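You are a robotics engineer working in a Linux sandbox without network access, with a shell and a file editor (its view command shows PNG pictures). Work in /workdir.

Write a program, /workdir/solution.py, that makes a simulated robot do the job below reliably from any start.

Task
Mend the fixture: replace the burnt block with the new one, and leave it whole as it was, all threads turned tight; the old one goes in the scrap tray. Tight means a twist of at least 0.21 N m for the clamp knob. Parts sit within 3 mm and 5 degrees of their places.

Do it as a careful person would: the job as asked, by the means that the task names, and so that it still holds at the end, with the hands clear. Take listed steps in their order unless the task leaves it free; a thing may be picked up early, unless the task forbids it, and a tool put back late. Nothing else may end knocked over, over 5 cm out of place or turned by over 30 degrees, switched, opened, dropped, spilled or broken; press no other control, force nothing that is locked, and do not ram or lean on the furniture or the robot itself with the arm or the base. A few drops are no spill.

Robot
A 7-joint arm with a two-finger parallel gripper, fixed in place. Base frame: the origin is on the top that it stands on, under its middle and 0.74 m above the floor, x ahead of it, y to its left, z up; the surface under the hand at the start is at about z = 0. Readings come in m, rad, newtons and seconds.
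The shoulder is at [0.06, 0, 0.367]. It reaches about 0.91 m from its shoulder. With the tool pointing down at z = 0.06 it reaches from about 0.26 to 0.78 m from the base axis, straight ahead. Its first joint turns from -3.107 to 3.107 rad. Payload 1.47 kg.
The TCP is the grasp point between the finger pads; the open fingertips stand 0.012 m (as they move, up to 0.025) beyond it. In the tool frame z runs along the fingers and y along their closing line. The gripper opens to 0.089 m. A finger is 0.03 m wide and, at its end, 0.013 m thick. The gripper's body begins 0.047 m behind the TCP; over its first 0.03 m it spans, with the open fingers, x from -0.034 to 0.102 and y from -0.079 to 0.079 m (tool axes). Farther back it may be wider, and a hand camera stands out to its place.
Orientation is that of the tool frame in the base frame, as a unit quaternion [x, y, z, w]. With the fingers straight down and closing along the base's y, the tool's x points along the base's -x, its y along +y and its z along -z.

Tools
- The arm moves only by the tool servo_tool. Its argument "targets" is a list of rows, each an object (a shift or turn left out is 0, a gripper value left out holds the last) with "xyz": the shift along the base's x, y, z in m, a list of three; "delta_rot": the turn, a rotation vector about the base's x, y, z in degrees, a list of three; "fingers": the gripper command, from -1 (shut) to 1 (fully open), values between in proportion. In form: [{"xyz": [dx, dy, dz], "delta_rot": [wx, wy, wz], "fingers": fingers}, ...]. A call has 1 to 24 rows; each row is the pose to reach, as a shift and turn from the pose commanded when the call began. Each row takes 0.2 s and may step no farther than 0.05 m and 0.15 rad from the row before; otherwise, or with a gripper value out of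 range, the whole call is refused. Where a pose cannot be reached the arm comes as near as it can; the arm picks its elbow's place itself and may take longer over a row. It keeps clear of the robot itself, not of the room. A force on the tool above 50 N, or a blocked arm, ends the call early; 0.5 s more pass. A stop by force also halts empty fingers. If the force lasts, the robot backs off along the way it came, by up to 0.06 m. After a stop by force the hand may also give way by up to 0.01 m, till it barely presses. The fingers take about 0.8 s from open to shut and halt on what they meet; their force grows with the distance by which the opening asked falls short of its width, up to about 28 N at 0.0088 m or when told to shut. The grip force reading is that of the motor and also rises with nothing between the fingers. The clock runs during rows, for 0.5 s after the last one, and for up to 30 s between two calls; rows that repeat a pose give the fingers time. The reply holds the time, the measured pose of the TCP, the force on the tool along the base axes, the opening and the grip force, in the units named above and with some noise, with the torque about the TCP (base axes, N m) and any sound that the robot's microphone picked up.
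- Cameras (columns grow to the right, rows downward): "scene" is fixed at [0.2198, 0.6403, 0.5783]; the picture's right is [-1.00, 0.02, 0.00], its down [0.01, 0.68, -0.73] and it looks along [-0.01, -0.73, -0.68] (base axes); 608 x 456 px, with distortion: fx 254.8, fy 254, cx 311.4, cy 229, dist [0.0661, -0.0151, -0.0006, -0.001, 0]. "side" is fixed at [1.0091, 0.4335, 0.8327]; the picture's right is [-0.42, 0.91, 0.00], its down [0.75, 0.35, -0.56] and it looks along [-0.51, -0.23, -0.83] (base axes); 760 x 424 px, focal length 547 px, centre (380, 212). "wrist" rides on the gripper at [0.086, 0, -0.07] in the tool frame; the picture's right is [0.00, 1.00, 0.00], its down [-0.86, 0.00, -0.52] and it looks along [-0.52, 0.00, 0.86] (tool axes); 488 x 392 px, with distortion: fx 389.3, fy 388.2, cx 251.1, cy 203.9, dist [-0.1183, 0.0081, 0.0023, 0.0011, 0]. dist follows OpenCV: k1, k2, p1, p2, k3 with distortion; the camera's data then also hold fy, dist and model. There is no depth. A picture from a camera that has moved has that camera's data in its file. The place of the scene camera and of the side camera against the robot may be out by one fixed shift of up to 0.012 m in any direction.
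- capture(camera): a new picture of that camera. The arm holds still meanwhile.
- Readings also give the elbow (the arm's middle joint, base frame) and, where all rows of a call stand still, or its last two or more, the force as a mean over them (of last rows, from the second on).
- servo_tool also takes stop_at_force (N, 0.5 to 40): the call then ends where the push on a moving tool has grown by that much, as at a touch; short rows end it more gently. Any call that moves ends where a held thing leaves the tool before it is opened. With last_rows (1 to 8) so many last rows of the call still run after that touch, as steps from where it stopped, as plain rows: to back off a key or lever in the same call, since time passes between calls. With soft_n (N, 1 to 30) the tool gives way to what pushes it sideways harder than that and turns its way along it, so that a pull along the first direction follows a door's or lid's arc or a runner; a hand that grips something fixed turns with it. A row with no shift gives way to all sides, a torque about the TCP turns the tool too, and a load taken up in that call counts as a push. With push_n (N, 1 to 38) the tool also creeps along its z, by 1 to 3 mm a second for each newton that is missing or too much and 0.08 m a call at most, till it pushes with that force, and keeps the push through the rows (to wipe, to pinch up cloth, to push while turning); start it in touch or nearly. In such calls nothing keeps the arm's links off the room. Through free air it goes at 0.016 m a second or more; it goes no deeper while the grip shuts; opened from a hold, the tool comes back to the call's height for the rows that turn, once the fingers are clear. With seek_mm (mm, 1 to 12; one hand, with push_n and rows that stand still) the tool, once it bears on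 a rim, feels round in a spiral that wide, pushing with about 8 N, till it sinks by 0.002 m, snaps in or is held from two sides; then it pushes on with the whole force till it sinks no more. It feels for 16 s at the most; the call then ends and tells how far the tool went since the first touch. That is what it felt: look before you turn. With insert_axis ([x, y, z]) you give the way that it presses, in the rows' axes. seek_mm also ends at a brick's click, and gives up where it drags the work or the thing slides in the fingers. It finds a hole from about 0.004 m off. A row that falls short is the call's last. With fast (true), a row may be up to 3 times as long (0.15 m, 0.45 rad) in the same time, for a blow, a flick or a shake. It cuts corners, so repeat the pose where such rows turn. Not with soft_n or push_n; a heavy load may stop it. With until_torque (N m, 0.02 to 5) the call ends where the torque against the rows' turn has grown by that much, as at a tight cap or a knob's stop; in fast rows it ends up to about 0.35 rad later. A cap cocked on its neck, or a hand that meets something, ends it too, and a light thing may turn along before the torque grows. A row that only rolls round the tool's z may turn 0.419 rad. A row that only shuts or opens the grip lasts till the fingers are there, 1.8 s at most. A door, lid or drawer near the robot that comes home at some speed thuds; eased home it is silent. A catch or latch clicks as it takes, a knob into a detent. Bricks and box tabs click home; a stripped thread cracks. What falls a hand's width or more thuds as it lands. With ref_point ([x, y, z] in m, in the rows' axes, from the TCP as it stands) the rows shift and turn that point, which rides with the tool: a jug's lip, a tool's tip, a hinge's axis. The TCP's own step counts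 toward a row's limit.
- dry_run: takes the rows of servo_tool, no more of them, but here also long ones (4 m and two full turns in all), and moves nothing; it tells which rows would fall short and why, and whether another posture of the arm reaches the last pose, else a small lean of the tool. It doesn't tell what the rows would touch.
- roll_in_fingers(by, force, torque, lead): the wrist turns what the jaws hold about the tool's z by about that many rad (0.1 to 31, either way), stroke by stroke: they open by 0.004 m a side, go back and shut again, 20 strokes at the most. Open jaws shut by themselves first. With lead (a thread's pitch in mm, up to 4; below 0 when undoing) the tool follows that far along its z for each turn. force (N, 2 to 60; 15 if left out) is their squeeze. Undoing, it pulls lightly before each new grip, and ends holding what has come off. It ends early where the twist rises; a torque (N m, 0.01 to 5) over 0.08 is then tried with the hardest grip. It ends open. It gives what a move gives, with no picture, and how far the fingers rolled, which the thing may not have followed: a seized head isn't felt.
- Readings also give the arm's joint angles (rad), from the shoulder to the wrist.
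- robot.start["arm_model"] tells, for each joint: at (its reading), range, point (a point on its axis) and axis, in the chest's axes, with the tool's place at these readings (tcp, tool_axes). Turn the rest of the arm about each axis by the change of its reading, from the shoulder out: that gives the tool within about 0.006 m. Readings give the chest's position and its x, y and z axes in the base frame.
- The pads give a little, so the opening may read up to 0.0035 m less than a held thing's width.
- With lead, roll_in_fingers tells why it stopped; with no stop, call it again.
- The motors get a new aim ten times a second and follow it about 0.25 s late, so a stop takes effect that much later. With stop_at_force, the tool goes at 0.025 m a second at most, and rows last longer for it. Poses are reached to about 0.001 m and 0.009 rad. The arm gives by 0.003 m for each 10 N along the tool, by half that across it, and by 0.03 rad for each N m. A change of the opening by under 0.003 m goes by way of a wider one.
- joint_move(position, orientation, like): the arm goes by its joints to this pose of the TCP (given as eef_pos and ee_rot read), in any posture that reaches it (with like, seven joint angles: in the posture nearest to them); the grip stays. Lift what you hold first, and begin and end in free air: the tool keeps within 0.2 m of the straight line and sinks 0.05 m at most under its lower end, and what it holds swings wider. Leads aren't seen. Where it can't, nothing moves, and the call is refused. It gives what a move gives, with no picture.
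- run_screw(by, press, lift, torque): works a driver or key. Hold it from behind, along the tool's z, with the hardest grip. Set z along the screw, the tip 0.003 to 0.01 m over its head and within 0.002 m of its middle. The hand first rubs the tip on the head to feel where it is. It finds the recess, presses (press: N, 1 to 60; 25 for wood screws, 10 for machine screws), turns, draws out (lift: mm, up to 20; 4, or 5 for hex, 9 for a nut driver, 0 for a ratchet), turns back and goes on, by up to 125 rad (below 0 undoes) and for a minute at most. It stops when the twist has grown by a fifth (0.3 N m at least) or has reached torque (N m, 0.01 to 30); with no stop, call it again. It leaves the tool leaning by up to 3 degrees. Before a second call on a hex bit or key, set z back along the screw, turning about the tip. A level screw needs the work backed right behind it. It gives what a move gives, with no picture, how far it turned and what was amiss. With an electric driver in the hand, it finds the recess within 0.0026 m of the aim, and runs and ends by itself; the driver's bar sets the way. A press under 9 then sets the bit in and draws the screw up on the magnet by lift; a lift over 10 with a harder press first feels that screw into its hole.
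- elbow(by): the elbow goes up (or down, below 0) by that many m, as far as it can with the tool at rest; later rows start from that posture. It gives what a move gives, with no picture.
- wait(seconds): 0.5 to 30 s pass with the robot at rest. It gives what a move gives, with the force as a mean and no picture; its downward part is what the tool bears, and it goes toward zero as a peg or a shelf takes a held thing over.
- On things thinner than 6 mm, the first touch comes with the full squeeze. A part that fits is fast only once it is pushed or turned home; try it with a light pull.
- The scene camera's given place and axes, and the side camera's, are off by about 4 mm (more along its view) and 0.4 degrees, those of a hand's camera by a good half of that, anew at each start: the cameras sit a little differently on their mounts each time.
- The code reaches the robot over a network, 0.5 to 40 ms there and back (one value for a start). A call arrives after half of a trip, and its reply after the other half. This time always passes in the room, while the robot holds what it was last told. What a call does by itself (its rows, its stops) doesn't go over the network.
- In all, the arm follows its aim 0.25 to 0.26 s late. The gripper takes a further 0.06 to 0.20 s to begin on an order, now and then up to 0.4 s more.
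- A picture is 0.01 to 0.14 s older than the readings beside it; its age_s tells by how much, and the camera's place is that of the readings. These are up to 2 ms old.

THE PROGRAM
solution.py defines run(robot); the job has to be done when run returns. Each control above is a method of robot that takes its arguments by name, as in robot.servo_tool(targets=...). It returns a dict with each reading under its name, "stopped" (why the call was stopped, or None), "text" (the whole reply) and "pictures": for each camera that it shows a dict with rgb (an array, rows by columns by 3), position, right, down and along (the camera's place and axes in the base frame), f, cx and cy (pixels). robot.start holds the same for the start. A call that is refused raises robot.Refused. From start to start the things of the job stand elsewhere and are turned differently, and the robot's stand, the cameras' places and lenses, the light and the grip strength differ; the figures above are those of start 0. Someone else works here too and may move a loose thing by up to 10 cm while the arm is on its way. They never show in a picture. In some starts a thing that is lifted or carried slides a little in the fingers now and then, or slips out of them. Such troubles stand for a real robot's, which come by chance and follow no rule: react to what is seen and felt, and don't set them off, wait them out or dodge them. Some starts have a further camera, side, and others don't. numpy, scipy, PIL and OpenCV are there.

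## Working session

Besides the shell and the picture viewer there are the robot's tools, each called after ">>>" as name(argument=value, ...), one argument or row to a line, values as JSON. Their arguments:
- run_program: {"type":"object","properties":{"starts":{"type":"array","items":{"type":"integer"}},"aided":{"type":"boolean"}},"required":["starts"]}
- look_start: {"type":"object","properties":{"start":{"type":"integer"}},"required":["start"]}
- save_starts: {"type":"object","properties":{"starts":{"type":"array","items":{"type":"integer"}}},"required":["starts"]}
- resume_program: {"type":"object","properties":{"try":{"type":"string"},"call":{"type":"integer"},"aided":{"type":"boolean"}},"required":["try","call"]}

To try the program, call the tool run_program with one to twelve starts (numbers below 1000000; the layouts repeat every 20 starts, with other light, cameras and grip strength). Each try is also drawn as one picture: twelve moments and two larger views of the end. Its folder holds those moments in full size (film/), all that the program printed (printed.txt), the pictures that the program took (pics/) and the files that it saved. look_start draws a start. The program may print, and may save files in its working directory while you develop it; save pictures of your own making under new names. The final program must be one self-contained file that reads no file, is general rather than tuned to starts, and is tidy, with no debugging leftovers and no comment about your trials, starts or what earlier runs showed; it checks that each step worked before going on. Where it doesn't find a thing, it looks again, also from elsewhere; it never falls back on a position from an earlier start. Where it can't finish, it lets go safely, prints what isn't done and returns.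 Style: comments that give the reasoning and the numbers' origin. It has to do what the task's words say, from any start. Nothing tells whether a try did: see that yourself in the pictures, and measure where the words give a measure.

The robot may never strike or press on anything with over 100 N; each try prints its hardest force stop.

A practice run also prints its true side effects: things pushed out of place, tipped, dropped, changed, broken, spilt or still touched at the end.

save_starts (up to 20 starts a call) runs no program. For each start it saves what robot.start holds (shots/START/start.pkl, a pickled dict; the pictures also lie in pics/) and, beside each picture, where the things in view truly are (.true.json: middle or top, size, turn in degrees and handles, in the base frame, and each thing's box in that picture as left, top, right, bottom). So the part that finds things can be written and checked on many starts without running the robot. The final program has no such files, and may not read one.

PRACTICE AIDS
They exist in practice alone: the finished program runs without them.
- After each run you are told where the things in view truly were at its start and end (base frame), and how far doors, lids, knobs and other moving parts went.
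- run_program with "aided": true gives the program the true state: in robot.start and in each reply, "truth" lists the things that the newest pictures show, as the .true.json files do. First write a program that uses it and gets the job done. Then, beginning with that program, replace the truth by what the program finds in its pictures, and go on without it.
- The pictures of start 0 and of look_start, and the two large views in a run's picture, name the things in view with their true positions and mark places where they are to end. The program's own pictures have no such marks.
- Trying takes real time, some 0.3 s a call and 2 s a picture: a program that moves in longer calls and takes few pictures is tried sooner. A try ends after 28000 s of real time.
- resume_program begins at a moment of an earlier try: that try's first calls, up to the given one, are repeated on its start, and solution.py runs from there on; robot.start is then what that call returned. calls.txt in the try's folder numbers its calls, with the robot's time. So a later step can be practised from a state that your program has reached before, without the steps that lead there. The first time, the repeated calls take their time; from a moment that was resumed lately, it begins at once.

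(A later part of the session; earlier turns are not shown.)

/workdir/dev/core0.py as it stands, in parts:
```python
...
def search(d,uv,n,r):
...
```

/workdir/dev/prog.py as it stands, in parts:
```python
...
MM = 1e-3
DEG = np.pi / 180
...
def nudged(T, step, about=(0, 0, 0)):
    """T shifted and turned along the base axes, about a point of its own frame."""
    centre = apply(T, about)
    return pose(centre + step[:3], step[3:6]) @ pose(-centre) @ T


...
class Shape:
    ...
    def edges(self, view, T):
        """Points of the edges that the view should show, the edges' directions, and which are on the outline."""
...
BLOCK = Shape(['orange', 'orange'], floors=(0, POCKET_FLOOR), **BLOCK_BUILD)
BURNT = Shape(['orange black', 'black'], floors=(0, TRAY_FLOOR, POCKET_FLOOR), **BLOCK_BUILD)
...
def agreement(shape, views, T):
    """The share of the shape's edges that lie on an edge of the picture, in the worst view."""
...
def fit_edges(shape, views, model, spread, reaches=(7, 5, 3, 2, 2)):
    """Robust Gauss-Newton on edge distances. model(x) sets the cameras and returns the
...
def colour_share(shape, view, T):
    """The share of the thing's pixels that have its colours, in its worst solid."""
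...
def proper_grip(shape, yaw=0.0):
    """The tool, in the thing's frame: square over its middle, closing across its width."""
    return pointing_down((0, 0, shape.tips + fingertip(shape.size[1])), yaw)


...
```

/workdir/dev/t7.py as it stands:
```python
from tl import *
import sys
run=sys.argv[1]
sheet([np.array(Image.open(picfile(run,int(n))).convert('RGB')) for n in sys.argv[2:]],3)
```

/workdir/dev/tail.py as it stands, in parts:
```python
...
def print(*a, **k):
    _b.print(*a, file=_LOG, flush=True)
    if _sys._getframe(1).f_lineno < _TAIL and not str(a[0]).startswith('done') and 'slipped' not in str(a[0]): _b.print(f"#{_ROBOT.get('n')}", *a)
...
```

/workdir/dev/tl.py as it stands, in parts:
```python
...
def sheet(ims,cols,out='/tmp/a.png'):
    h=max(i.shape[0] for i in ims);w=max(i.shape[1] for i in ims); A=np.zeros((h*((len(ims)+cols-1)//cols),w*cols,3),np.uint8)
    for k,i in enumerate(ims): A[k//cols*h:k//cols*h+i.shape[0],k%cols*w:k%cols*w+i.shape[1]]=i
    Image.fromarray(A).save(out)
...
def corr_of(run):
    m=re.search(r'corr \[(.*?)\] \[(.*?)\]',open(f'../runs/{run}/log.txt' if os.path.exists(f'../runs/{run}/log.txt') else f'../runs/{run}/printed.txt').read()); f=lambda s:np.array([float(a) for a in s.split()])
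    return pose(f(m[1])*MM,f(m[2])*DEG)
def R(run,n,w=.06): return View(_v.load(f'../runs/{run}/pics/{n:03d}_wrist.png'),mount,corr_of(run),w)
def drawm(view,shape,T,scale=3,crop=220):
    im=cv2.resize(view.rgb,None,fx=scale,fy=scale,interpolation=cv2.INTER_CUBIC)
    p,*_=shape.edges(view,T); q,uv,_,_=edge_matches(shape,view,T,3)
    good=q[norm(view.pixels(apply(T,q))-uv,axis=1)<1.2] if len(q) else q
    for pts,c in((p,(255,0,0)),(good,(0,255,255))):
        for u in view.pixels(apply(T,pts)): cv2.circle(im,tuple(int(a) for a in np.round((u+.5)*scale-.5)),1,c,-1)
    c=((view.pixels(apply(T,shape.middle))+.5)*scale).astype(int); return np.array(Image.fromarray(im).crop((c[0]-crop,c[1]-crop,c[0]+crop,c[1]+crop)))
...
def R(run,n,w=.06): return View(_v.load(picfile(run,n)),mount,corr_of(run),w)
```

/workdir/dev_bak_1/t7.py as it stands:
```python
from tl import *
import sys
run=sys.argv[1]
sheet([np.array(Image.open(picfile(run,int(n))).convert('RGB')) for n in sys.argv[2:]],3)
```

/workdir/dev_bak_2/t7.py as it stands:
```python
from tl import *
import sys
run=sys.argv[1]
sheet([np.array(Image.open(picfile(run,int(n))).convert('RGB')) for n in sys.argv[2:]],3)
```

```bash
cd /workdir/runs; for s in 60 61 62; do echo == $s; grep -n -B3 -A5 "flipped\|refused" 024_start$s/log.txt | cut -c1-330 | head -40; done
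```

```text
== 60
14-  new [751.1, 244.0, 0.0] yaw 68.0 tilt 0.0 pocket -52
15-   #21 at [0.5102, 0.0001, 0.3692] [-0.922, -0.147, 0.871, 2.021, 0.122, 1.215, 0.902] lack 0.0
16-   #22 t=57.2 joint_move {'position': [0.5102, 0.0001, 0.3692], 'orientation': [0.8751686084449448, -0.47798059140571797, 0.035930518133016454, 0.06575301436947073], 'like': [-0.922, -0.147, 0.871, 2.021, -2.8, -1.2, -2.239592653589793]} [0.5106, 0.0008, 0.3688] j7 -2.57 force: [0.3, 0.0, 0.4] | wrist_torque: [0.01, 0.01, 0.0
17:  flipped [-2.382, -0.731, 1.888, 1.358, -2.588, -1.459, -2.566]
18-done: find the fixture, the new block and the tray
19-   #24 t=63.8 joint_move {'position': [0.5095, 0.0001, 0.3696], 'orientation': [0.8772162408140777, -0.48009547680853865, -5.37140030736517e-17, -2.939736944793496e-17], 'like': [-2.381, -0.728, 1.887, 1.361, 0.0, 1.0, 1.0017495690851188]} [0.5096, -0.0002, 0.3692] j7 0.29 force: [0.2, -0.1, -0.1] | wrist_torque: [0.01, 0.0, 
20-   #25 at [0.5096, 0.1508, 0.1578] [-1.571, -1.094, 1.702, 2.119, 1.211, 1.229, -0.471] lack 0.137
21-   #26 t=71.4 elbow {'by': 0.13980298426481763} [0.5097, 0.151, 0.1583] j7 0.14 force: [0.1, 0.2, 1.0] | wrist_torque: [0.02, 0.0, 0.01] | width: 0.0889 | grasp_force: 0.0
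22-      like 0.97 edges 0.97 colour 0.92
--
92-   #111 settled [-0.3  0.1  0.2] [-0.  -0.  -0.3]
93-   #112 t=361.9 servo_tool {} [0.4677, 0.1501, 0.0479] j7 0.12 force: [-0.5, -0.2, 0.0] | mean force: [0.01, 0.06, 0.07] | wrist_torque: [-0.04, 0.0, -0.01] | width: 0.0301 | grasp_force: 27.0
94-   #115 at [0.5106, 0.0, 0.368] [0.454, -0.098, -0.436, 2.021, -0.044, 1.208, 1.033] lack 0.0
95:joint_move was refused: it found no way there; nothing moved; trying again
96-   #117 at [0.2495, 0.2189, 0.0792] [0.925, 0.11, -0.056, 2.876, 0.049, 0.155, 0.714] lack -0.002
97-      like 0.63 edges 0.63 colour 0.96
98- #118 grip burnt block True [-0.1 -0.2 31.8] pitch 2.8 ERR [0.8, 0.0, -0.6] dyaw 0.1 truetilt 0
99-   #120 t=382.5 servo_tool {'stop_at_force': 4} [0.248, 0.2201, 0.0364] j7 0.88 force: [-0.1, 0.0, 1.8] | wrist_torque: [-0.03, 0.06, -0.02] | width: 0.0301 | grasp_force: 28.1 | stopped in row 11: the force on the tool changed by as much as was asked; the commanded pose now lies on the row's line, as far along as the tool go
100- #120 let_go burnt block [249.3, 220.5, 4.6] yaw 6.6 tilt 0.4
== 61
15-  new [279.5, 271.7, 0.0] yaw 4.0 tilt 0.0 pocket 52
16-   #22 at [0.1387, 0.4435, 0.3693] [0.483, -0.134, 0.866, 2.011, 0.11, 1.225, 0.909] lack 0.001
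17-   #23 t=57.7 joint_move {'position': [0.1387, 0.4435, 0.3693], 'orientation': [0.977786781548565, 0.1957512421337859, 0.069771674987851, 0.02731985361176993], 'like': [0.483, -0.134, 0.866, 2.011, -2.8, -1.2, -2.2325926535897933]} [0.1383, 0.4434, 0.3689] j7 -2.45 force: [-0.2, 0.1, 0.1] | wrist_torque: [-0.01, -0.01, -0.02]
18:  flipped [-1.063, -0.639, 2.096, 1.339, -2.744, -1.417, -2.447]
19-done: find the fixture, the new block and the tray
20:joint_move was refused: it found no way there; nothing moved; trying again
21:joint_move was refused: it found no way there; nothing moved; trying again
22:joint_move was refused: it found no way there; nothing moved; trying again
23:joint_move was refused: it found no way there; nothing moved; trying again
24:joint_move was refused: it found no way there; nothing moved; trying again
25:joint_move was refused: it found no way there; nothing moved; trying again
26:joint_move was refused: it found no way there; nothing moved; trying again
27:joint_move was refused: it found no way there; nothing moved; trying again
28:joint_move was refused: it found no way there; nothing moved; trying again
29:joint_move was refused: it found no way there; nothing moved; trying again
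30:joint_move was refused: it found no way there; nothing moved; trying again
31:joint_move was refused: it found no way there; nothing moved; trying again
32:joint_move was refused: it found no way there; nothing moved; trying again
33:joint_move was refused: it found no way there; nothing moved; trying again
34:joint_move was refused: it found no way there; nothing moved; trying again
35:joint_move was refused: it found no way there; nothing moved; trying again
36-Stopped: it kept going wrong. Not done: take the knob off, take the plate off, scrap the burnt block, fit the new block, check the other block, put the plate on, put the knob on and tighten it.
== 62
20-  new [537.2, 163.6, 0.0] yaw 7.0 tilt 0.0 pocket -52
21-   #27 at [0.4952, 0.1172, 0.3705] [-0.094, -0.094, 0.342, 2.014, 0.035, 1.215, 0.974] lack 0.0
22-   #28 t=64.6 joint_move {'position': [0.4952, 0.1172, 0.3705], 'orientation': [0.9302571490808889, -0.3591756889767433, 0.04423704656283368, 0.060477638374663197], 'like': [-0.094, -0.094, 0.342, 2.014, -2.8, -1.2, -2.167592653589793]} [0.4952, 0.1178, 0.3702] j7 -2.20 force: [0.1, -0.7, 0.0] | wrist_torque: [-0.03, 0.01, 0.
23:  flipped [0.649, 0.494, -0.482, 1.312, -3.067, -1.375, -2.204]
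24-done: find the fixture, the new block and the tray
25-   #30 t=70.0 joint_move {'position': [0.4953, 0.1179, 0.3701], 'orientation': [0.933734947887371, -0.35796514787583505, -5.717477575911447e-17, -2.1919043627622516e-17], 'like': [0.649, 0.494, -0.482, 1.312, 0.0, 1.0, 0.996677198497582]} [0.4953, 0.1183, 0.3702] j7 1.01 force: [0.1, 0.8, -0.6] | wrist_torque: [-0.04, 0.01, 0
26-   #31 at [0.5113, 0.254, 0.1562] [0.494, 0.405, 0.019, 2.039, -0.014, 0.703, 1.031] lack 0.003
27-   #32 t=75.1 elbow {'by': 0.006331345977744871} [0.5114, 0.2541, 0.1566] j7 1.03 force: [0.0, 0.5, -0.2] | wrist_torque: [0.02, 0.04, 0.02] | width: 0.0888 | grasp_force: 0.0
28-      like 0.96 edges 0.96 colour 0.94
--
99-   #104 settled [-0.  -0.1  0.1] [0.1 0.1 0.3]
100-   #105 t=349.5 servo_tool {} [0.4673, 0.2496, 0.0478] j7 -2.41 force: [0.9, -0.1, 1.2] | mean force: [0.21, 0.07, 0.71] | wrist_torque: [0.0, 0.04, 0.01] | width: 0.0297 | grasp_force: 28.1
101-   #109 at [0.4957, 0.1171, 0.3697] [0.052, -0.093, 0.202, 2.019, 0.019, 1.208, 0.99] lack -0.0
102:joint_move was refused: it found no way there; nothing moved; trying again
103-   #111 at [0.2949, 0.3461, 0.0782] [0.546, 0.401, 0.374, 2.417, -0.391, 0.374, 0.897] lack 0.005
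104-   #112 t=370.0 elbow {'by': 0.007919030872518548} [0.2952, 0.3456, 0.0782] j7 0.77 force: [-0.5, 0.2, -0.3] | wrist_torque: [0.02, -0.04, 0.0] | width: 0.0297 | grasp_force: 27.6
105-      like 0.67 edges 0.67 colour 0.94
106- #113 grip burnt block True [-1.4  0.2 31.6] pitch 3.1 ERR [0.4, 0.2, -0.4] dyaw -0.6 truetilt 1
107-   #115 t=375.2 servo_tool {'stop_at_force': 4} [0.2951, 0.3464, 0.0369] j7 0.90 force: [-1.6, 0.5, 0.9] | wrist_torque: [0.01, 0.05, -0.02] | width: 0.0297 | grasp_force: 28.7 | stopped in row 11: the force on the tool changed by as much as was asked; the commanded pose now lies on the row's line, as far along as the tool g
```

```bash
cd /workdir/runs; for s in 60 62; do echo == $s; awk '/check the other block/{f=1} f' 024_start$s/log.txt | grep -v " at \[\|servo_tool {}\|elbow\|settled" | cut -c1-250 | head -70; done
```

```text
== 60
done: check the other block
      like 0.76 edges 0.76 colour 0.85
 #184 recognise1 guide plate 0.77 [523.8, 279.1, 12.0] yaw 0.4 tilt 180.0 ERR [-0.2, 0.1, -0.0] dyaw 0.4 truetilt 0
      like 0.58 edges 0.58 colour 0.87
 #186 recognise1 guide plate 0.65 [493.2, 385.8, 37.1] yaw 0.2 tilt 0.0 ERR [-30.8, 106.8, 37.1] dyaw 0.2 truetilt 0
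 #186 recognise2 guide plate 0.79 [523.7, 279.1, 12.0] yaw 0.5 tilt 180.0 ERR [-0.3, 0.1, 0.0] dyaw 0.5 truetilt 0
      like 0.73 edges 0.73 colour 0.85
 #189 close_on guide plate [523.7, 279.1, 12.0] yaw 0.5 tilt 180.0 ERR [-0.3, 0.1, 0.0] dyaw 0.5 truetilt 0 lean [18. 30. -0.] twist 0.53 w 0.054
      like 0.44 edges 0.44 colour 0.87
 #201 grip guide plate False [ 2.1  0.  19.6] pitch 145.6 ERR [0.1, -0.2, -0.6] dyaw 50.6 truetilt 90
   #203 t=523.5 servo_tool {'stop_at_force': 4} [0.532, 0.2578, 0.0952] j7 -2.29 force: [-0.2, 0.1, 0.8] | wrist_torque: [0.0, 0.0, 0.02] | width: 0.0538 | grasp_force: 27.8 | stopped in row 5: the force on the tool changed by as much as was asked; t
 #203 let_go guide plate [527.4, 274.6, 86.0] yaw -54.2 tilt 89.8
      like 0.74 edges 0.74 colour 0.95
 #208 recognise1 guide plate 0.74 [526.4, 274.5, 87.0] yaw 155.2 tilt 90.0 ERR [-1.2, 0.3, -0.0] dyaw 50.2 truetilt 90
      like 0.79 edges 0.79 colour 0.98
 #210 recognise1 guide plate 0.79 [527.3, 274.8, 87.0] yaw 95.0 tilt 90.0 ERR [-0.3, 0.6, -0.0] dyaw -10.0 truetilt 90
 #210 recognise2 guide plate 0.78 [526.6, 274.4, 87.0] yaw 124.6 tilt 90.0 ERR [-1.0, 0.2, -0.0] dyaw 19.6 truetilt 90
      like 0.77 edges 0.77 colour 0.95
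 #213 close_on guide plate [526.9, 274.5, 87.0] yaw 89.7 tilt 90.1 ERR [-0.7, 0.3, -0.0] dyaw -15.3 truetilt 90 lean [-33.  11.   0.] twist -1.26 w 0.054
      like 0.88 edges 0.88 colour 0.91
 #221 grip guide plate True [-10.9   0.1  32.8] pitch 55.2 ERR [-0.5, 0.9, -0.3] dyaw 0.3 truetilt 179
   #223 t=582.4 servo_tool {'stop_at_force': 4} [0.485, 0.2748, 0.028] j7 -2.52 force: [0.2, -0.7, 0.1] | wrist_torque: [0.08, 0.13, 0.01] | width: 0.0541 | grasp_force: 27.9 | stopped in row 5: the force on the tool changed by as much as was asked; 
 #223 let_go guide plate [465.0, 279.8, 0.3] yaw -13.7 tilt 0.2
      like 0.90 edges 0.90 colour 0.85
 #227 recognise1 guide plate 0.90 [465.7, 279.8, -0.0] yaw -13.6 tilt 0.0
  lie ends
      like 0.91 edges 0.91 colour 0.86
 #229 recognise1 guide plate 0.72 [500.4, 391.2, 30.8] yaw 0.2 tilt 6.0
      like 0.00 edges 0.00 colour 0.99
 #232 recognise1 guide plate 0.00 [500.3, 390.6, 30.0] yaw 0.2 tilt 0.0
      like 0.54 edges 0.54 colour 0.81
 #247 recognise1 guide plate 0.86 [465.3, 279.9, 12.0] yaw 166.4 tilt 180.0
      like 0.70 edges 0.70 colour 0.85
 #251 recognise1 guide plate 0.70 [465.1, 280.0, 12.0] yaw 166.2 tilt 180.0
 #251 recognise2 guide plate 0.77 [465.2, 279.9, 12.0] yaw 166.3 tilt 180.0
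      like 0.74 edges 0.74 colour 0.85
 #254 close_on guide plate [465.3, 280.0, 12.0] yaw 166.3 tilt 180.0 lean [26. 24. -0.] twist 0.82 w 0.054
      like 0.62 edges 0.62 colour 0.97
 #262 grip guide plate True [-2.4  0.1 23.9] pitch 144.8 ERR [-0.3, 1.0, 0.7] dyaw 74.9 truetilt 90
   #264 t=703.9 servo_tool {'stop_at_force': 4} [0.4868, 0.2573, 0.1031] j7 -2.46 force: [0.5, -0.7, -0.4] | wrist_torque: [0.01, 0.01, -0.06] | width: 0.0542 | grasp_force: 27.5 | stopped in row 5: the force on the tool changed by as much as was ask
 #264 let_go guide plate [481.9, 274.7, 87.3] yaw -4.2 tilt 90.2
      like 0.87 edges 0.87 colour 0.94
 #268 recognise1 guide plate 0.87 [481.6, 274.0, 87.0] yaw 4.0 tilt 90.0 ERR [-1.1, 0.7, -0.0] dyaw 78.0 truetilt 90
      like 0.65 edges 0.65 colour 0.92
 #271 recognise1 guide plate 0.69 [479.0, 285.3, 87.0] yaw 132.6 tilt 90.0 ERR [-0.4, 0.5, -0.0] dyaw 26.6 truetilt 90
 #271 recognise2 guide plate 0.82 [482.1, 273.9, 87.0] yaw 152.0 tilt 90.0 ERR [-0.6, 0.6, -0.0] dyaw 46.0 truetilt 90
      like 0.83 edges 0.83 colour 0.90
 #275 close_on guide plate [481.9, 274.0, 87.0] yaw -178.4 tilt 90.0 ERR [-0.7, 0.7, -0.0] dyaw 75.6 truetilt 90 lean [-33.  12.   0.] twist -1.22 w 0.054
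      like 0.98 edges 0.98 colour 0.88
 #285 grip guide plate True [-11.    0.2  33.4] pitch 54.9 ERR [-0.3, -0.3, -0.2] dyaw 0.4 truetilt 1
   #287 t=764.7 servo_tool {'stop_at_force': 4} [0.486, 0.2732, 0.0281] j7 -2.43 force: [-0.5, -0.2, -1.0] | wrist_torque: [0.01, 0.07, 0.05] | width: 0.0539 | grasp_force: 27.6 | stopped in row 5: the force on the tool changed by as much as was aske
 #287 let_go guide plate [465.5, 278.4, -0.0] yaw 166.6 tilt 0.4
      like 1.00 edges 1.00 colour 0.85
 #292 recognise1 guide plate 1.00 [465.7, 278.7, -0.0] yaw 166.6 tilt 0.0 ERR [-0.3, 0.7, -0.0] dyaw 0.6 truetilt 0
      like 0.97 edges 0.97 colour 0.83
 #296 close_on guide plate [465.1, 278.7, -0.0] yaw 166.6 tilt 0.0 ERR [-0.9, 0.7, -0.0] dyaw 0.6 truetilt 0 lean [-0. -0.  0.] twist -2.31 w 0.054
      like 0.89 edges 0.89 colour 0.84
 #304 grip guide plate True [-0.3  0.1 25. ] pitch 0.4 ERR [1.1, -0.1, -0.6] dyaw 0.4 truetilt 0
   #315 t=802.7 servo_tool {'stop_at_force': 5} [0.5199, 0.1505, 0.0542] j7 0.15 force: [1.3, -0.1, 0.6] | wrist_torque: [-0.05, -0.01, 0.05] | width: 0.054 | grasp_force: 27.7 | stopped in row 3: the force on the tool changed by as much as was asked
 #315 let_go guide plate [519.8, 150.5, 29.2] yaw -0.1 tilt 0.1
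      like 1.00 edges 1.00 colour 0.85
 #319 recognise1 guide plate 1.00 [518.4, 151.0, 30.0] yaw -0.0 tilt 0.0 ERR [-0.6, 0.0, 0.0] dyaw -0.0 truetilt 0
done: put the plate on
      like 1.00 edges 1.00 colour 0.92
 #321 recognise1 knob 1.00 [600.0, 24.4, 0.0] yaw -68.1 tilt 0.0 ERR [-0.0, 0.4, 0.0] dyaw 26.9 truetilt 0
      like 1.00 edges 1.00 colour 0.92
 #325 close_on knob [600.2, 24.2, 0.0] yaw -68.1 tilt 0.0 ERR [0.2, 0.2, 0.0] dyaw 26.9 truetilt 0 lean [-0. -0.  0.] twist 0.19 w 0.032
      like 0.89 edges 0.89 colour 0.98
 #332 grip knob True [ 1.9 -0.  35.1] pitch 0.0 ERR [0.7, -0.2, 0.3] dyaw 27.0 truetilt 0
   #341 t=831.7 servo_tool {'stop_at_force': 5} [0.5191, 0.1501, 0.0846] j7 0.24 force: [2.7, 0.4, -0.8] | wrist_torque: [-0.05, -0.01, -0.04] | width: 0.0316 | grasp_force: 27.7 | stopped in row 2: the force on the tool changed by as much as was ask
== 62
done: check the other block
      like 0.08 edges 0.10 colour 0.43
 #269 recognise1 guide plate 0.74 [248.7, 177.6, 12.0] yaw 165.0 tilt 180.0 ERR [-0.3, -0.4, -0.0] dyaw 0.0 truetilt 0
      like 0.78 edges 0.78 colour 0.89
 #271 recognise1 guide plate 0.79 [247.9, 177.3, 12.0] yaw 165.2 tilt 180.0 ERR [-1.1, -0.7, 0.0] dyaw 0.2 truetilt 0
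 #271 recognise2 guide plate 0.84 [248.1, 177.4, 12.0] yaw 165.2 tilt 180.0 ERR [-0.9, -0.6, 0.0] dyaw 0.2 truetilt 0
      like 0.70 edges 0.70 colour 0.81
 #275 close_on guide plate [248.1, 177.4, 12.0] yaw 165.2 tilt 180.0 ERR [-0.9, -0.6, -0.0] dyaw 0.2 truetilt 0 lean [ 0.  0. -0.] twist 1.01 w 0.054
      like 0.61 edges 0.61 colour 0.83
 #280 grip guide plate True [ 0.5  0.1 14.2] pitch -179.7 ERR [-0.0, -0.4, -1.3] dyaw 0.4 truetilt 0
   #282 t=667.1 servo_tool {'stop_at_force': 4} [0.2845, 0.1902, 0.0257] j7 1.07 force: [-0.1, 0.0, -0.4] | wrist_torque: [-0.01, -0.01, 0.0] | width: 0.0538 | grasp_force: 28.1 | stopped in row 5: the force on the tool changed by as much as was aske
 #282 let_go guide plate [285.1, 190.0, 11.5] yaw -179.8 tilt 179.0
      like 0.84 edges 0.84 colour 0.86
 #286 recognise1 guide plate 0.84 [284.2, 189.8, 12.0] yaw -179.9 tilt 180.0 ERR [-0.8, -0.2, -0.0] dyaw 0.1 truetilt 0
      like 0.75 edges 0.75 colour 0.89
 #288 recognise1 guide plate 0.75 [284.6, 189.8, 12.0] yaw -179.7 tilt 180.0 ERR [-0.4, -0.2, -0.0] dyaw 0.3 truetilt 0
 #288 recognise2 guide plate 0.86 [284.5, 189.8, 12.0] yaw -179.8 tilt 180.0 ERR [-0.5, -0.2, 0.0] dyaw 0.2 truetilt 0
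      like 0.70 edges 0.70 colour 0.86
 #291 close_on guide plate [284.5, 189.9, 12.0] yaw -179.8 tilt 180.0 ERR [-0.5, -0.1, 0.0] dyaw 0.2 truetilt 0 lean [22. 28. -0.] twist 0.66 w 0.054
      like 0.43 edges 0.43 colour 0.84
 #297 grip guide plate False [-4.  -0.  23.7] pitch 145.0 ERR [-0.6, 0.3, -0.1] dyaw 19.6 truetilt 90
   #299 t=718.6 servo_tool {'stop_at_force': 4} [0.3098, 0.1853, 0.1036] j7 2.96 force: [0.0, -0.3, 0.3] | wrist_torque: [-0.02, 0.04, 0.02] | width: 0.0538 | grasp_force: 28.0 | stopped in row 5: the force on the tool changed by as much as was asked
 #299 let_go guide plate [324.6, 176.9, 86.7] yaw 166.6 tilt 90.2
      like 0.60 edges 0.60 colour 0.94
 #303 recognise1 guide plate 0.60 [322.5, 181.2, 82.0] yaw -139.0 tilt 90.0 ERR [-1.3, 4.3, -5.0] dyaw 71.0 truetilt 90
      like 0.60 edges 0.60 colour 0.99
 #306 recognise1 guide plate 0.60 [324.3, 177.5, 87.0] yaw -159.9 tilt 90.0 ERR [0.5, 0.5, -0.0] dyaw 50.1 truetilt 90
 #306 recognise2 guide plate 0.62 [323.8, 177.1, 87.0] yaw 173.8 tilt 90.0 ERR [-0.0, 0.1, -0.0] dyaw 23.8 truetilt 90
      like 0.63 edges 0.63 colour 0.88
 #309 close_on guide plate [323.6, 177.0, 87.0] yaw -177.4 tilt 90.0 ERR [-0.2, 0.1, -0.0] dyaw 32.6 truetilt 90 lean [-49. -24.   0.] twist 1.11 w 0.054
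      like 0.41 edges 0.41 colour 0.91
 #316 grip guide plate True [-16.5   0.1  13.5] pitch 145.5 ERR [0.5, -0.9, -10.1] dyaw 49.5 truetilt 90
 #318 let_go guide plate [310.2, 193.2, 78.6] yaw 82.5 tilt 90.2
      like 0.08 edges 0.09 colour 0.55
 #322 recognise1 guide plate 0.05 [330.7, 236.8, 162.6] yaw 87.1 tilt 0.0 ERR [14.7, 45.8, 81.6] dyaw -63.9 truetilt 90
      like 0.08 edges 0.30 colour 0.16
 #326 recognise1 guide plate 0.08 [531.7, 250.7, 0.0] yaw 166.7 tilt 0.0 ERR [215.7, 59.7, -81.0] dyaw 15.7 truetilt 90
      like 0.07 edges 0.07 colour 1.00
 #328 recognise1 guide plate 0.07 [470.0, 554.9, 0.0] yaw 90.1 tilt 0.0 ERR [154.0, 363.9, -81.0] dyaw -60.9 truetilt 90
      like 0.00 edges 0.02 colour 0.13
 #330 recognise1 guide plate 0.00 [255.6, 555.0, 0.0] yaw 109.8 tilt 0.0 ERR [-60.4, 364.0, -81.0] dyaw -41.2 truetilt 90
      like 0.01 edges 0.11 colour 0.06
 #343 recognise1 guide plate 0.34 [363.8, 191.8, 70.9] yaw 3.2 tilt 180.0 ERR [47.8, 0.8, -22.1] dyaw 32.2 truetilt 90
      like 0.03 edges 0.05 colour 0.33
 #345 recognise1 guide plate 0.05 [374.8, 199.9, 149.6] yaw 13.8 tilt 0.0 ERR [58.8, 8.9, 68.6] dyaw 42.8 truetilt 90
 #347 recognise1 guide plate 0.00 [547.4, 267.2, -6.1] yaw 157.4 tilt 0.0 ERR [231.4, 76.2, -87.1] dyaw 6.4 truetilt 90
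      like 0.00 edges 0.08 colour 0.01
 #362 recognise1 guide plate 0.00 [170.3, 555.2, 0.0] yaw 90.0 tilt 0.0 ERR [-145.7, 364.2, -81.0] dyaw -61.0 truetilt 90
      like 0.32 edges 0.32 colour 0.81
 #364 recognise1 guide plate 0.33 [280.7, 227.0, 54.9] yaw 136.6 tilt 0.0 ERR [-35.3, 36.0, -26.1] dyaw -14.4 truetilt 90
      like 0.00 edges 0.03 colour 0.06
 #367 recognise1 guide plate 0.34 [330.2, 116.7, 61.0] yaw 95.3 tilt 180.0 ERR [14.2, -74.3, -32.0] dyaw -55.7 truetilt 90
      like 0.01 edges 0.07 colour 0.08
 #385 recognise1 guide plate 0.01 [346.9, 113.8, 5.4] yaw 109.2 tilt 0.0 ERR [30.9, -77.2, -75.6] dyaw -41.8 truetilt 90
      like 0.07 edges 0.07 colour 1.00
 #387 recognise1 guide plate 0.07 [552.5, 555.4, 0.0] yaw 90.1 tilt 0.0 ERR [236.5, 364.4, -81.0] dyaw -60.9 truetilt 90
      like 0.33 edges 0.33 colour 0.67
 #389 recognise1 guide plate 0.35 [246.1, 483.1, 10.2] yaw -0.3 tilt 0.0 ERR [-69.9, 292.1, -70.8] dyaw 28.7 truetilt 90
Stopped: the guide plate is nowhere to be seen. Not done: put the plate on, put the knob on and tighten it.
```

```bash
cd /workdir/runs; awk '/scrap the burnt block/{f=1} /check the other block/{f=0} f' 024_start62/log.txt | grep -v " at \[\|servo_tool {}\|elbow\|settled\|like " | cut -c1-250 | head -70; cd ../dev; python3 t7.py 024_start60 186 229
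```

```text
done: scrap the burnt block
 #123 recognise1 new block 0.79 [537.1, 163.6, -0.0] yaw 8.8 tilt 0.0 ERR [0.1, -0.4, -0.0] dyaw -0.2 truetilt 0
 #125 recognise1 new block 0.82 [537.2, 163.9, -0.0] yaw 9.1 tilt 0.0 ERR [0.2, -0.1, -0.0] dyaw 0.1 truetilt 0
 #125 recognise2 new block 0.80 [537.1, 163.8, -0.0] yaw 9.0 tilt 0.0 ERR [0.1, -0.2, -0.0] dyaw 0.0 truetilt 0
 #128 close_on new block [537.1, 163.7, -0.0] yaw 8.9 tilt 0.0 ERR [0.1, -0.3, -0.0] dyaw -0.1 truetilt 0 lean [-0.  0.  0.] twist 0.17 w 0.030
 #134 grip new block False [-0.3 -0.  32. ] pitch -0.1 ERR [-0.1, -0.0, -0.1] dyaw 0.3 truetilt 0
 #136 grip new block True [-0.   0.2 32.5] pitch -1.1 ERR [-0.5, 0.1, -0.6] dyaw -0.4 truetilt 1
   #138 t=427.0 servo_tool {'stop_at_force': 4} [0.421, 0.3551, 0.0322] j7 0.61 force: [0.0, -0.4, 0.6] | wrist_torque: [-0.01, 0.01, 0.01] | width: 0.0301 | grasp_force: 27.4 | stopped in row 5: the force on the tool changed by as much as was asked;
 #138 let_go new block [420.6, 354.7, -0.3] yaw 15.0 tilt 0.3
 #142 recognise1 new block 0.93 [420.7, 354.7, -0.0] yaw 15.2 tilt 0.0 ERR [-0.3, -0.3, -0.0] dyaw 0.2 truetilt 0
 #145 close_on new block [420.4, 354.6, -1.1] yaw 15.2 tilt 0.0 ERR [-0.6, -0.4, -1.1] dyaw 0.2 truetilt 0 lean [ 0.  0. -0.] twist 0.51 w 0.030
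 #151 grip new block False [-0.2  0.  31.2] pitch 0.5 ERR [-0.0, 0.6, -0.9] dyaw 0.6 truetilt 0
 #153 grip new block False [-0.2  0.  31.2] pitch 0.5 ERR [-0.1, -0.6, -1.5] dyaw 0.6 truetilt 0
   #155 t=451.9 servo_tool {'stop_at_force': 4} [0.6144, 0.1449, 0.0302] j7 0.29 force: [0.4, -0.7, 0.4] | wrist_torque: [0.01, 0.01, 0.03] | width: 0.0301 | grasp_force: 27.8 | stopped in row 5: the force on the tool changed by as much as was asked;
 #155 let_go new block [614.5, 144.8, -1.0] yaw 0.6 tilt 0.3
 #160 recognise1 new block 0.91 [615.4, 144.8, -0.0] yaw 0.4 tilt 0.0 ERR [0.4, -0.2, -0.0] dyaw 0.4 truetilt 0
 #163 close_on new block [615.4, 145.0, -0.0] yaw 0.4 tilt 0.0 ERR [0.4, -0.0, -0.0] dyaw 0.4 truetilt 0 lean [ 0.  0. -0.] twist 0.25 w 0.030
 #172 grip new block False [ 0.   0.  31.5] pitch 0.1 ERR [-0.2, 0.2, 0.2] dyaw -0.0 truetilt 0
 #174 grip new block False [ 0.   0.  31.5] pitch 0.1 ERR [-0.3, 0.4, -0.2] dyaw -0.2 truetilt 0
   #176 t=480.7 servo_tool {'stop_at_force': 4} [0.5401, 0.1458, 0.0313] j7 0.55 force: [-0.2, -0.4, 1.8] | wrist_torque: [0.05, 0.03, 0.0] | width: 0.0299 | grasp_force: 27.9 | stopped in row 5: the force on the tool changed by as much as was asked;
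 #176 let_go new block [540.2, 145.8, -0.2] yaw -15.2 tilt 0.1
 #181 recognise1 new block 0.86 [539.2, 145.1, -0.0] yaw -15.3 tilt 0.0 ERR [0.2, -0.9, -0.0] dyaw -0.3 truetilt 0
 #184 close_on new block [539.2, 145.1, -0.0] yaw -15.3 tilt 0.0 ERR [0.2, -0.9, -0.0] dyaw -0.3 truetilt 0 lean [ 0.  0. -0.] twist 0.56 w 0.030
 #193 grip new block False [-0.2 -0.  31.8] pitch 0.0 ERR [-0.1, 0.2, 0.1] dyaw 0.0 truetilt 0
 #195 grip new block False [-0.2 -0.  31.8] pitch 0.0 ERR [0.3, -0.2, 0.3] dyaw 0.0 truetilt 0
   #197 t=510.2 servo_tool {'stop_at_force': 4} [0.1207, 0.3407, 0.0319] j7 1.59 force: [1.1, -0.3, 0.3] | wrist_torque: [0.0, 0.04, -0.05] | width: 0.0303 | grasp_force: 28.1 | stopped in row 5: the force on the tool changed by as much as was asked;
 #197 let_go new block [120.7, 340.7, 0.1] yaw -0.1 tilt 0.3
 #201 recognise1 new block 0.94 [120.4, 340.6, -0.0] yaw -0.2 tilt 0.0 ERR [0.4, -0.4, -0.0] dyaw -0.2 truetilt 0
 #204 close_on new block [120.6, 340.5, -0.0] yaw -0.2 tilt 0.0 ERR [0.6, -0.5, -0.0] dyaw -0.2 truetilt 0 lean [ 0.  0. -0.] twist 1.40 w 0.030
 #214 grip new block False [-0.7  0.  31.8] pitch -0.1 ERR [-0.6, 0.1, -0.4] dyaw -0.1 truetilt 0
 #216 grip new block True [-1.   0.2 32.7] pitch 0.1 ERR [-0.3, -0.7, -0.8] dyaw -0.2 truetilt 0
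   #218 t=539.5 servo_tool {'stop_at_force': 4} [0.361, 0.2503, 0.0318] j7 0.58 force: [0.8, 0.0, 0.8] | wrist_torque: [0.01, 0.02, 0.04] | width: 0.03 | grasp_force: 28.3 | stopped in row 5: the force on the tool changed by as much as was asked; the
 #218 let_go new block [360.2, 249.9, -0.9] yaw 14.8 tilt 0.1
 #222 recognise1 new block 0.88 [359.8, 249.6, -0.0] yaw 14.9 tilt 0.0 ERR [-0.2, -0.4, -0.0] dyaw -0.1 truetilt 0
 #225 close_on new block [359.9, 249.8, -0.0] yaw 15.0 tilt 0.0 ERR [-0.1, -0.2, -0.0] dyaw -0.0 truetilt 0 lean [ 0.  0. -0.] twist 0.43 w 0.030
 #232 grip new block False [-1.2 -0.1 31.9] pitch -0.1 ERR [-1.0, 0.2, -0.0] dyaw -0.1 truetilt 0
 #234 grip new block False [-1.2 -0.1 31.9] pitch -0.1 ERR [-1.1, 1.2, -0.3] dyaw 0.2 truetilt 0
   #236 t=563.6 servo_tool {'stop_at_force': 4} [0.4513, 0.1595, 0.0322] j7 1.07 force: [-0.2, 0.3, 0.8] | wrist_torque: [-0.01, 0.0, 0.03] | width: 0.03 | grasp_force: 27.5 | stopped in row 5: the force on the tool changed by as much as was asked; t
 #236 let_go new block [450.5, 160.5, 0.3] yaw -45.3 tilt 0.6
 #240 recognise1 new block 0.78 [451.5, 159.1, -0.0] yaw -45.6 tilt 0.0 ERR [0.5, -0.9, -0.0] dyaw 0.4 truetilt 0
 #242 recognise1 new block 0.82 [451.2, 159.5, -0.0] yaw -45.6 tilt 0.0 ERR [0.2, -0.5, -0.0] dyaw 0.4 truetilt 0
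 #242 recognise2 new block 0.80 [451.4, 159.2, -0.0] yaw -45.6 tilt 0.0 ERR [0.4, -0.8, -0.0] dyaw 0.4 truetilt 0
 #246 close_on new block [451.4, 159.5, -0.0] yaw -45.7 tilt 0.0 ERR [0.4, -0.5, -0.0] dyaw 0.3 truetilt 0 lean [ 0.  0. -0.] twist -1.96 w 0.030
 #253 grip new block True [-0.6  0.2 33.4] pitch 1.0 ERR [-0.2, -0.1, -0.9] dyaw 0.2 truetilt 0
   #261 t=609.2 servo_tool {'stop_at_force': 5} [0.4683, 0.2498, 0.0484] j7 -2.49 force: [0.5, 0.6, 0.5] | wrist_torque: [0.0, 0.02, -0.03] | width: 0.0299 | grasp_force: 27.5 | stopped in row 3: the force on the tool changed by as much as was asked;
 #261 let_go new block [468.5, 250.3, 15.0] yaw -0.2 tilt 0.4
 #265 recognise1 new block 0.99 [467.9, 249.9, 16.0] yaw -0.4 tilt 0.0 ERR [-0.1, -0.1, 0.0] dyaw -0.4 truetilt 0
done: fit the new block
 #267 recognise1 sound block 1.00 [571.9, 250.5, 16.0] yaw 0.1 tilt 0.0 ERR [-0.1, 0.5, 0.0] dyaw 0.1 truetilt 0
```

View /tmp/a.png

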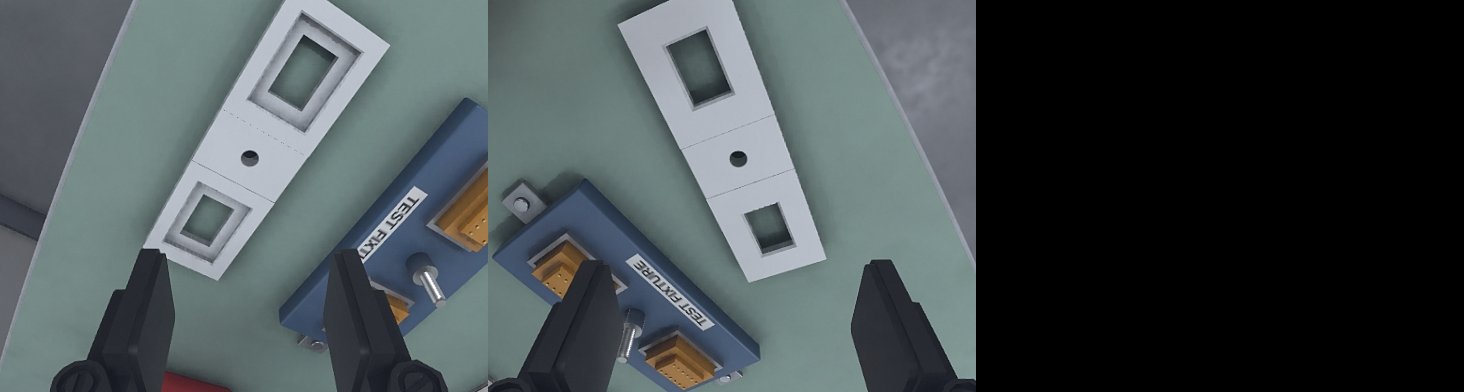

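```bash
cd /workdir/runs; grep -B1 "grip new block\|grip burnt" 024_start62/log.txt | cut -c1-150; cd ../dev; cat > t10.py <<'E'
from tl import *
import sys
run=sys.argv[1]; ims=[]
L=open(f'../runs/{run}/log.txt').read()
for n in map(int,sys.argv[2:]):
    v=R(run,n,.030)
    m=re.search(rf'#{n} grip (\w+) block \w+ \[(.*?)\] pitch (\S+)',L)
    shape=BLOCK if m[1]=='new' else BURNT
    g=inv(proper_grip(shape)); g[:3,3]=np.array(m[2].split(),float)*MM
    T=fit_edges(shape,[v],lambda x: v.tool@nudged(g,x,shape.middle),(1.5*MM,.7*MM,1.5*MM,1*DEG,3*DEG,1.5*DEG))
    print(n,agreement(shape,[v],T),colour_share(shape,v,T),len(shape.edges(v,T)[0]),np.round((inv(v.tool)@T)[:3,3]*1000,1))
    ims.append(drawm(v,shape,T,3,240))
sheet(ims,3)
E
python3 t10.py 024_start62 134 136 151 172 174 253
```

```text
      like 0.67 edges 0.67 colour 0.94
 #113 grip burnt block True [-1.4  0.2 31.6] pitch 3.1 ERR [0.4, 0.2, -0.4] dyaw -0.6 truetilt 1
--
      like 0.54 edges 0.54 colour 0.88
 #134 grip new block False [-0.3 -0.  32. ] pitch -0.1 ERR [-0.1, -0.0, -0.1] dyaw 0.3 truetilt 0
--
      like 0.56 edges 0.56 colour 0.89
 #136 grip new block True [-0.   0.2 32.5] pitch -1.1 ERR [-0.5, 0.1, -0.6] dyaw -0.4 truetilt 1
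--
      like 0.50 edges 0.50 colour 0.89
 #151 grip new block False [-0.2  0.  31.2] pitch 0.5 ERR [-0.0, 0.6, -0.9] dyaw 0.6 truetilt 0
--
      like 0.48 edges 0.48 colour 0.88
 #153 grip new block False [-0.2  0.  31.2] pitch 0.5 ERR [-0.1, -0.6, -1.5] dyaw 0.6 truetilt 0
--
      like 0.53 edges 0.53 colour 0.89
 #172 grip new block False [ 0.   0.  31.5] pitch 0.1 ERR [-0.2, 0.2, 0.2] dyaw -0.0 truetilt 0
--
      like 0.42 edges 0.42 colour 0.86
 #174 grip new block False [ 0.   0.  31.5] pitch 0.1 ERR [-0.3, 0.4, -0.2] dyaw -0.2 truetilt 0
--
      like 0.45 edges 0.45 colour 0.87
 #193 grip new block False [-0.2 -0.  31.8] pitch 0.0 ERR [-0.1, 0.2, 0.1] dyaw 0.0 truetilt 0
--
      like 0.47 edges 0.47 colour 0.81
 #195 grip new block False [-0.2 -0.  31.8] pitch 0.0 ERR [0.3, -0.2, 0.3] dyaw 0.0 truetilt 0
--
      like 0.50 edges 0.50 colour 0.88
 #214 grip new block False [-0.7  0.  31.8] pitch -0.1 ERR [-0.6, 0.1, -0.4] dyaw -0.1 truetilt 0
--
      like 0.56 edges 0.56 colour 0.89
 #216 grip new block True [-1.   0.2 32.7] pitch 0.1 ERR [-0.3, -0.7, -0.8] dyaw -0.2 truetilt 0
--
      like 0.49 edges 0.49 colour 0.88
 #232 grip new block False [-1.2 -0.1 31.9] pitch -0.1 ERR [-1.0, 0.2, -0.0] dyaw -0.1 truetilt 0
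--
      like 0.48 edges 0.48 colour 0.62
 #234 grip new block False [-1.2 -0.1 31.9] pitch -0.1 ERR [-1.1, 1.2, -0.3] dyaw 0.2 truetilt 0
--
      like 0.79 edges 0.79 colour 0.86
 #253 grip new block True [-0.6  0.2 33.4] pitch 1.0 ERR [-0.2, -0.1, -0.9] dyaw 0.2 truetilt 0
134 0.5238095238095238 0.8878259238416807 210 [ 0.4  0.2 32.5]
136 0.5714285714285714 0.8974262633853091 210 [ 0.2  0.2 32.4]
151 0.49765258215962443 0.8954605387078546 213 [ 0.4  0.2 30.7]
172 0.5308056872037915 0.890193108670958 211 [ 0.3  0.2 31.8]
174 0.4218009478672986 0.8593545980227569 211 [ 0.3  0.3 31.6]
253 0.7990196078431373 0.8563143124415341 204 [-0.7  0.2 33.6]
```

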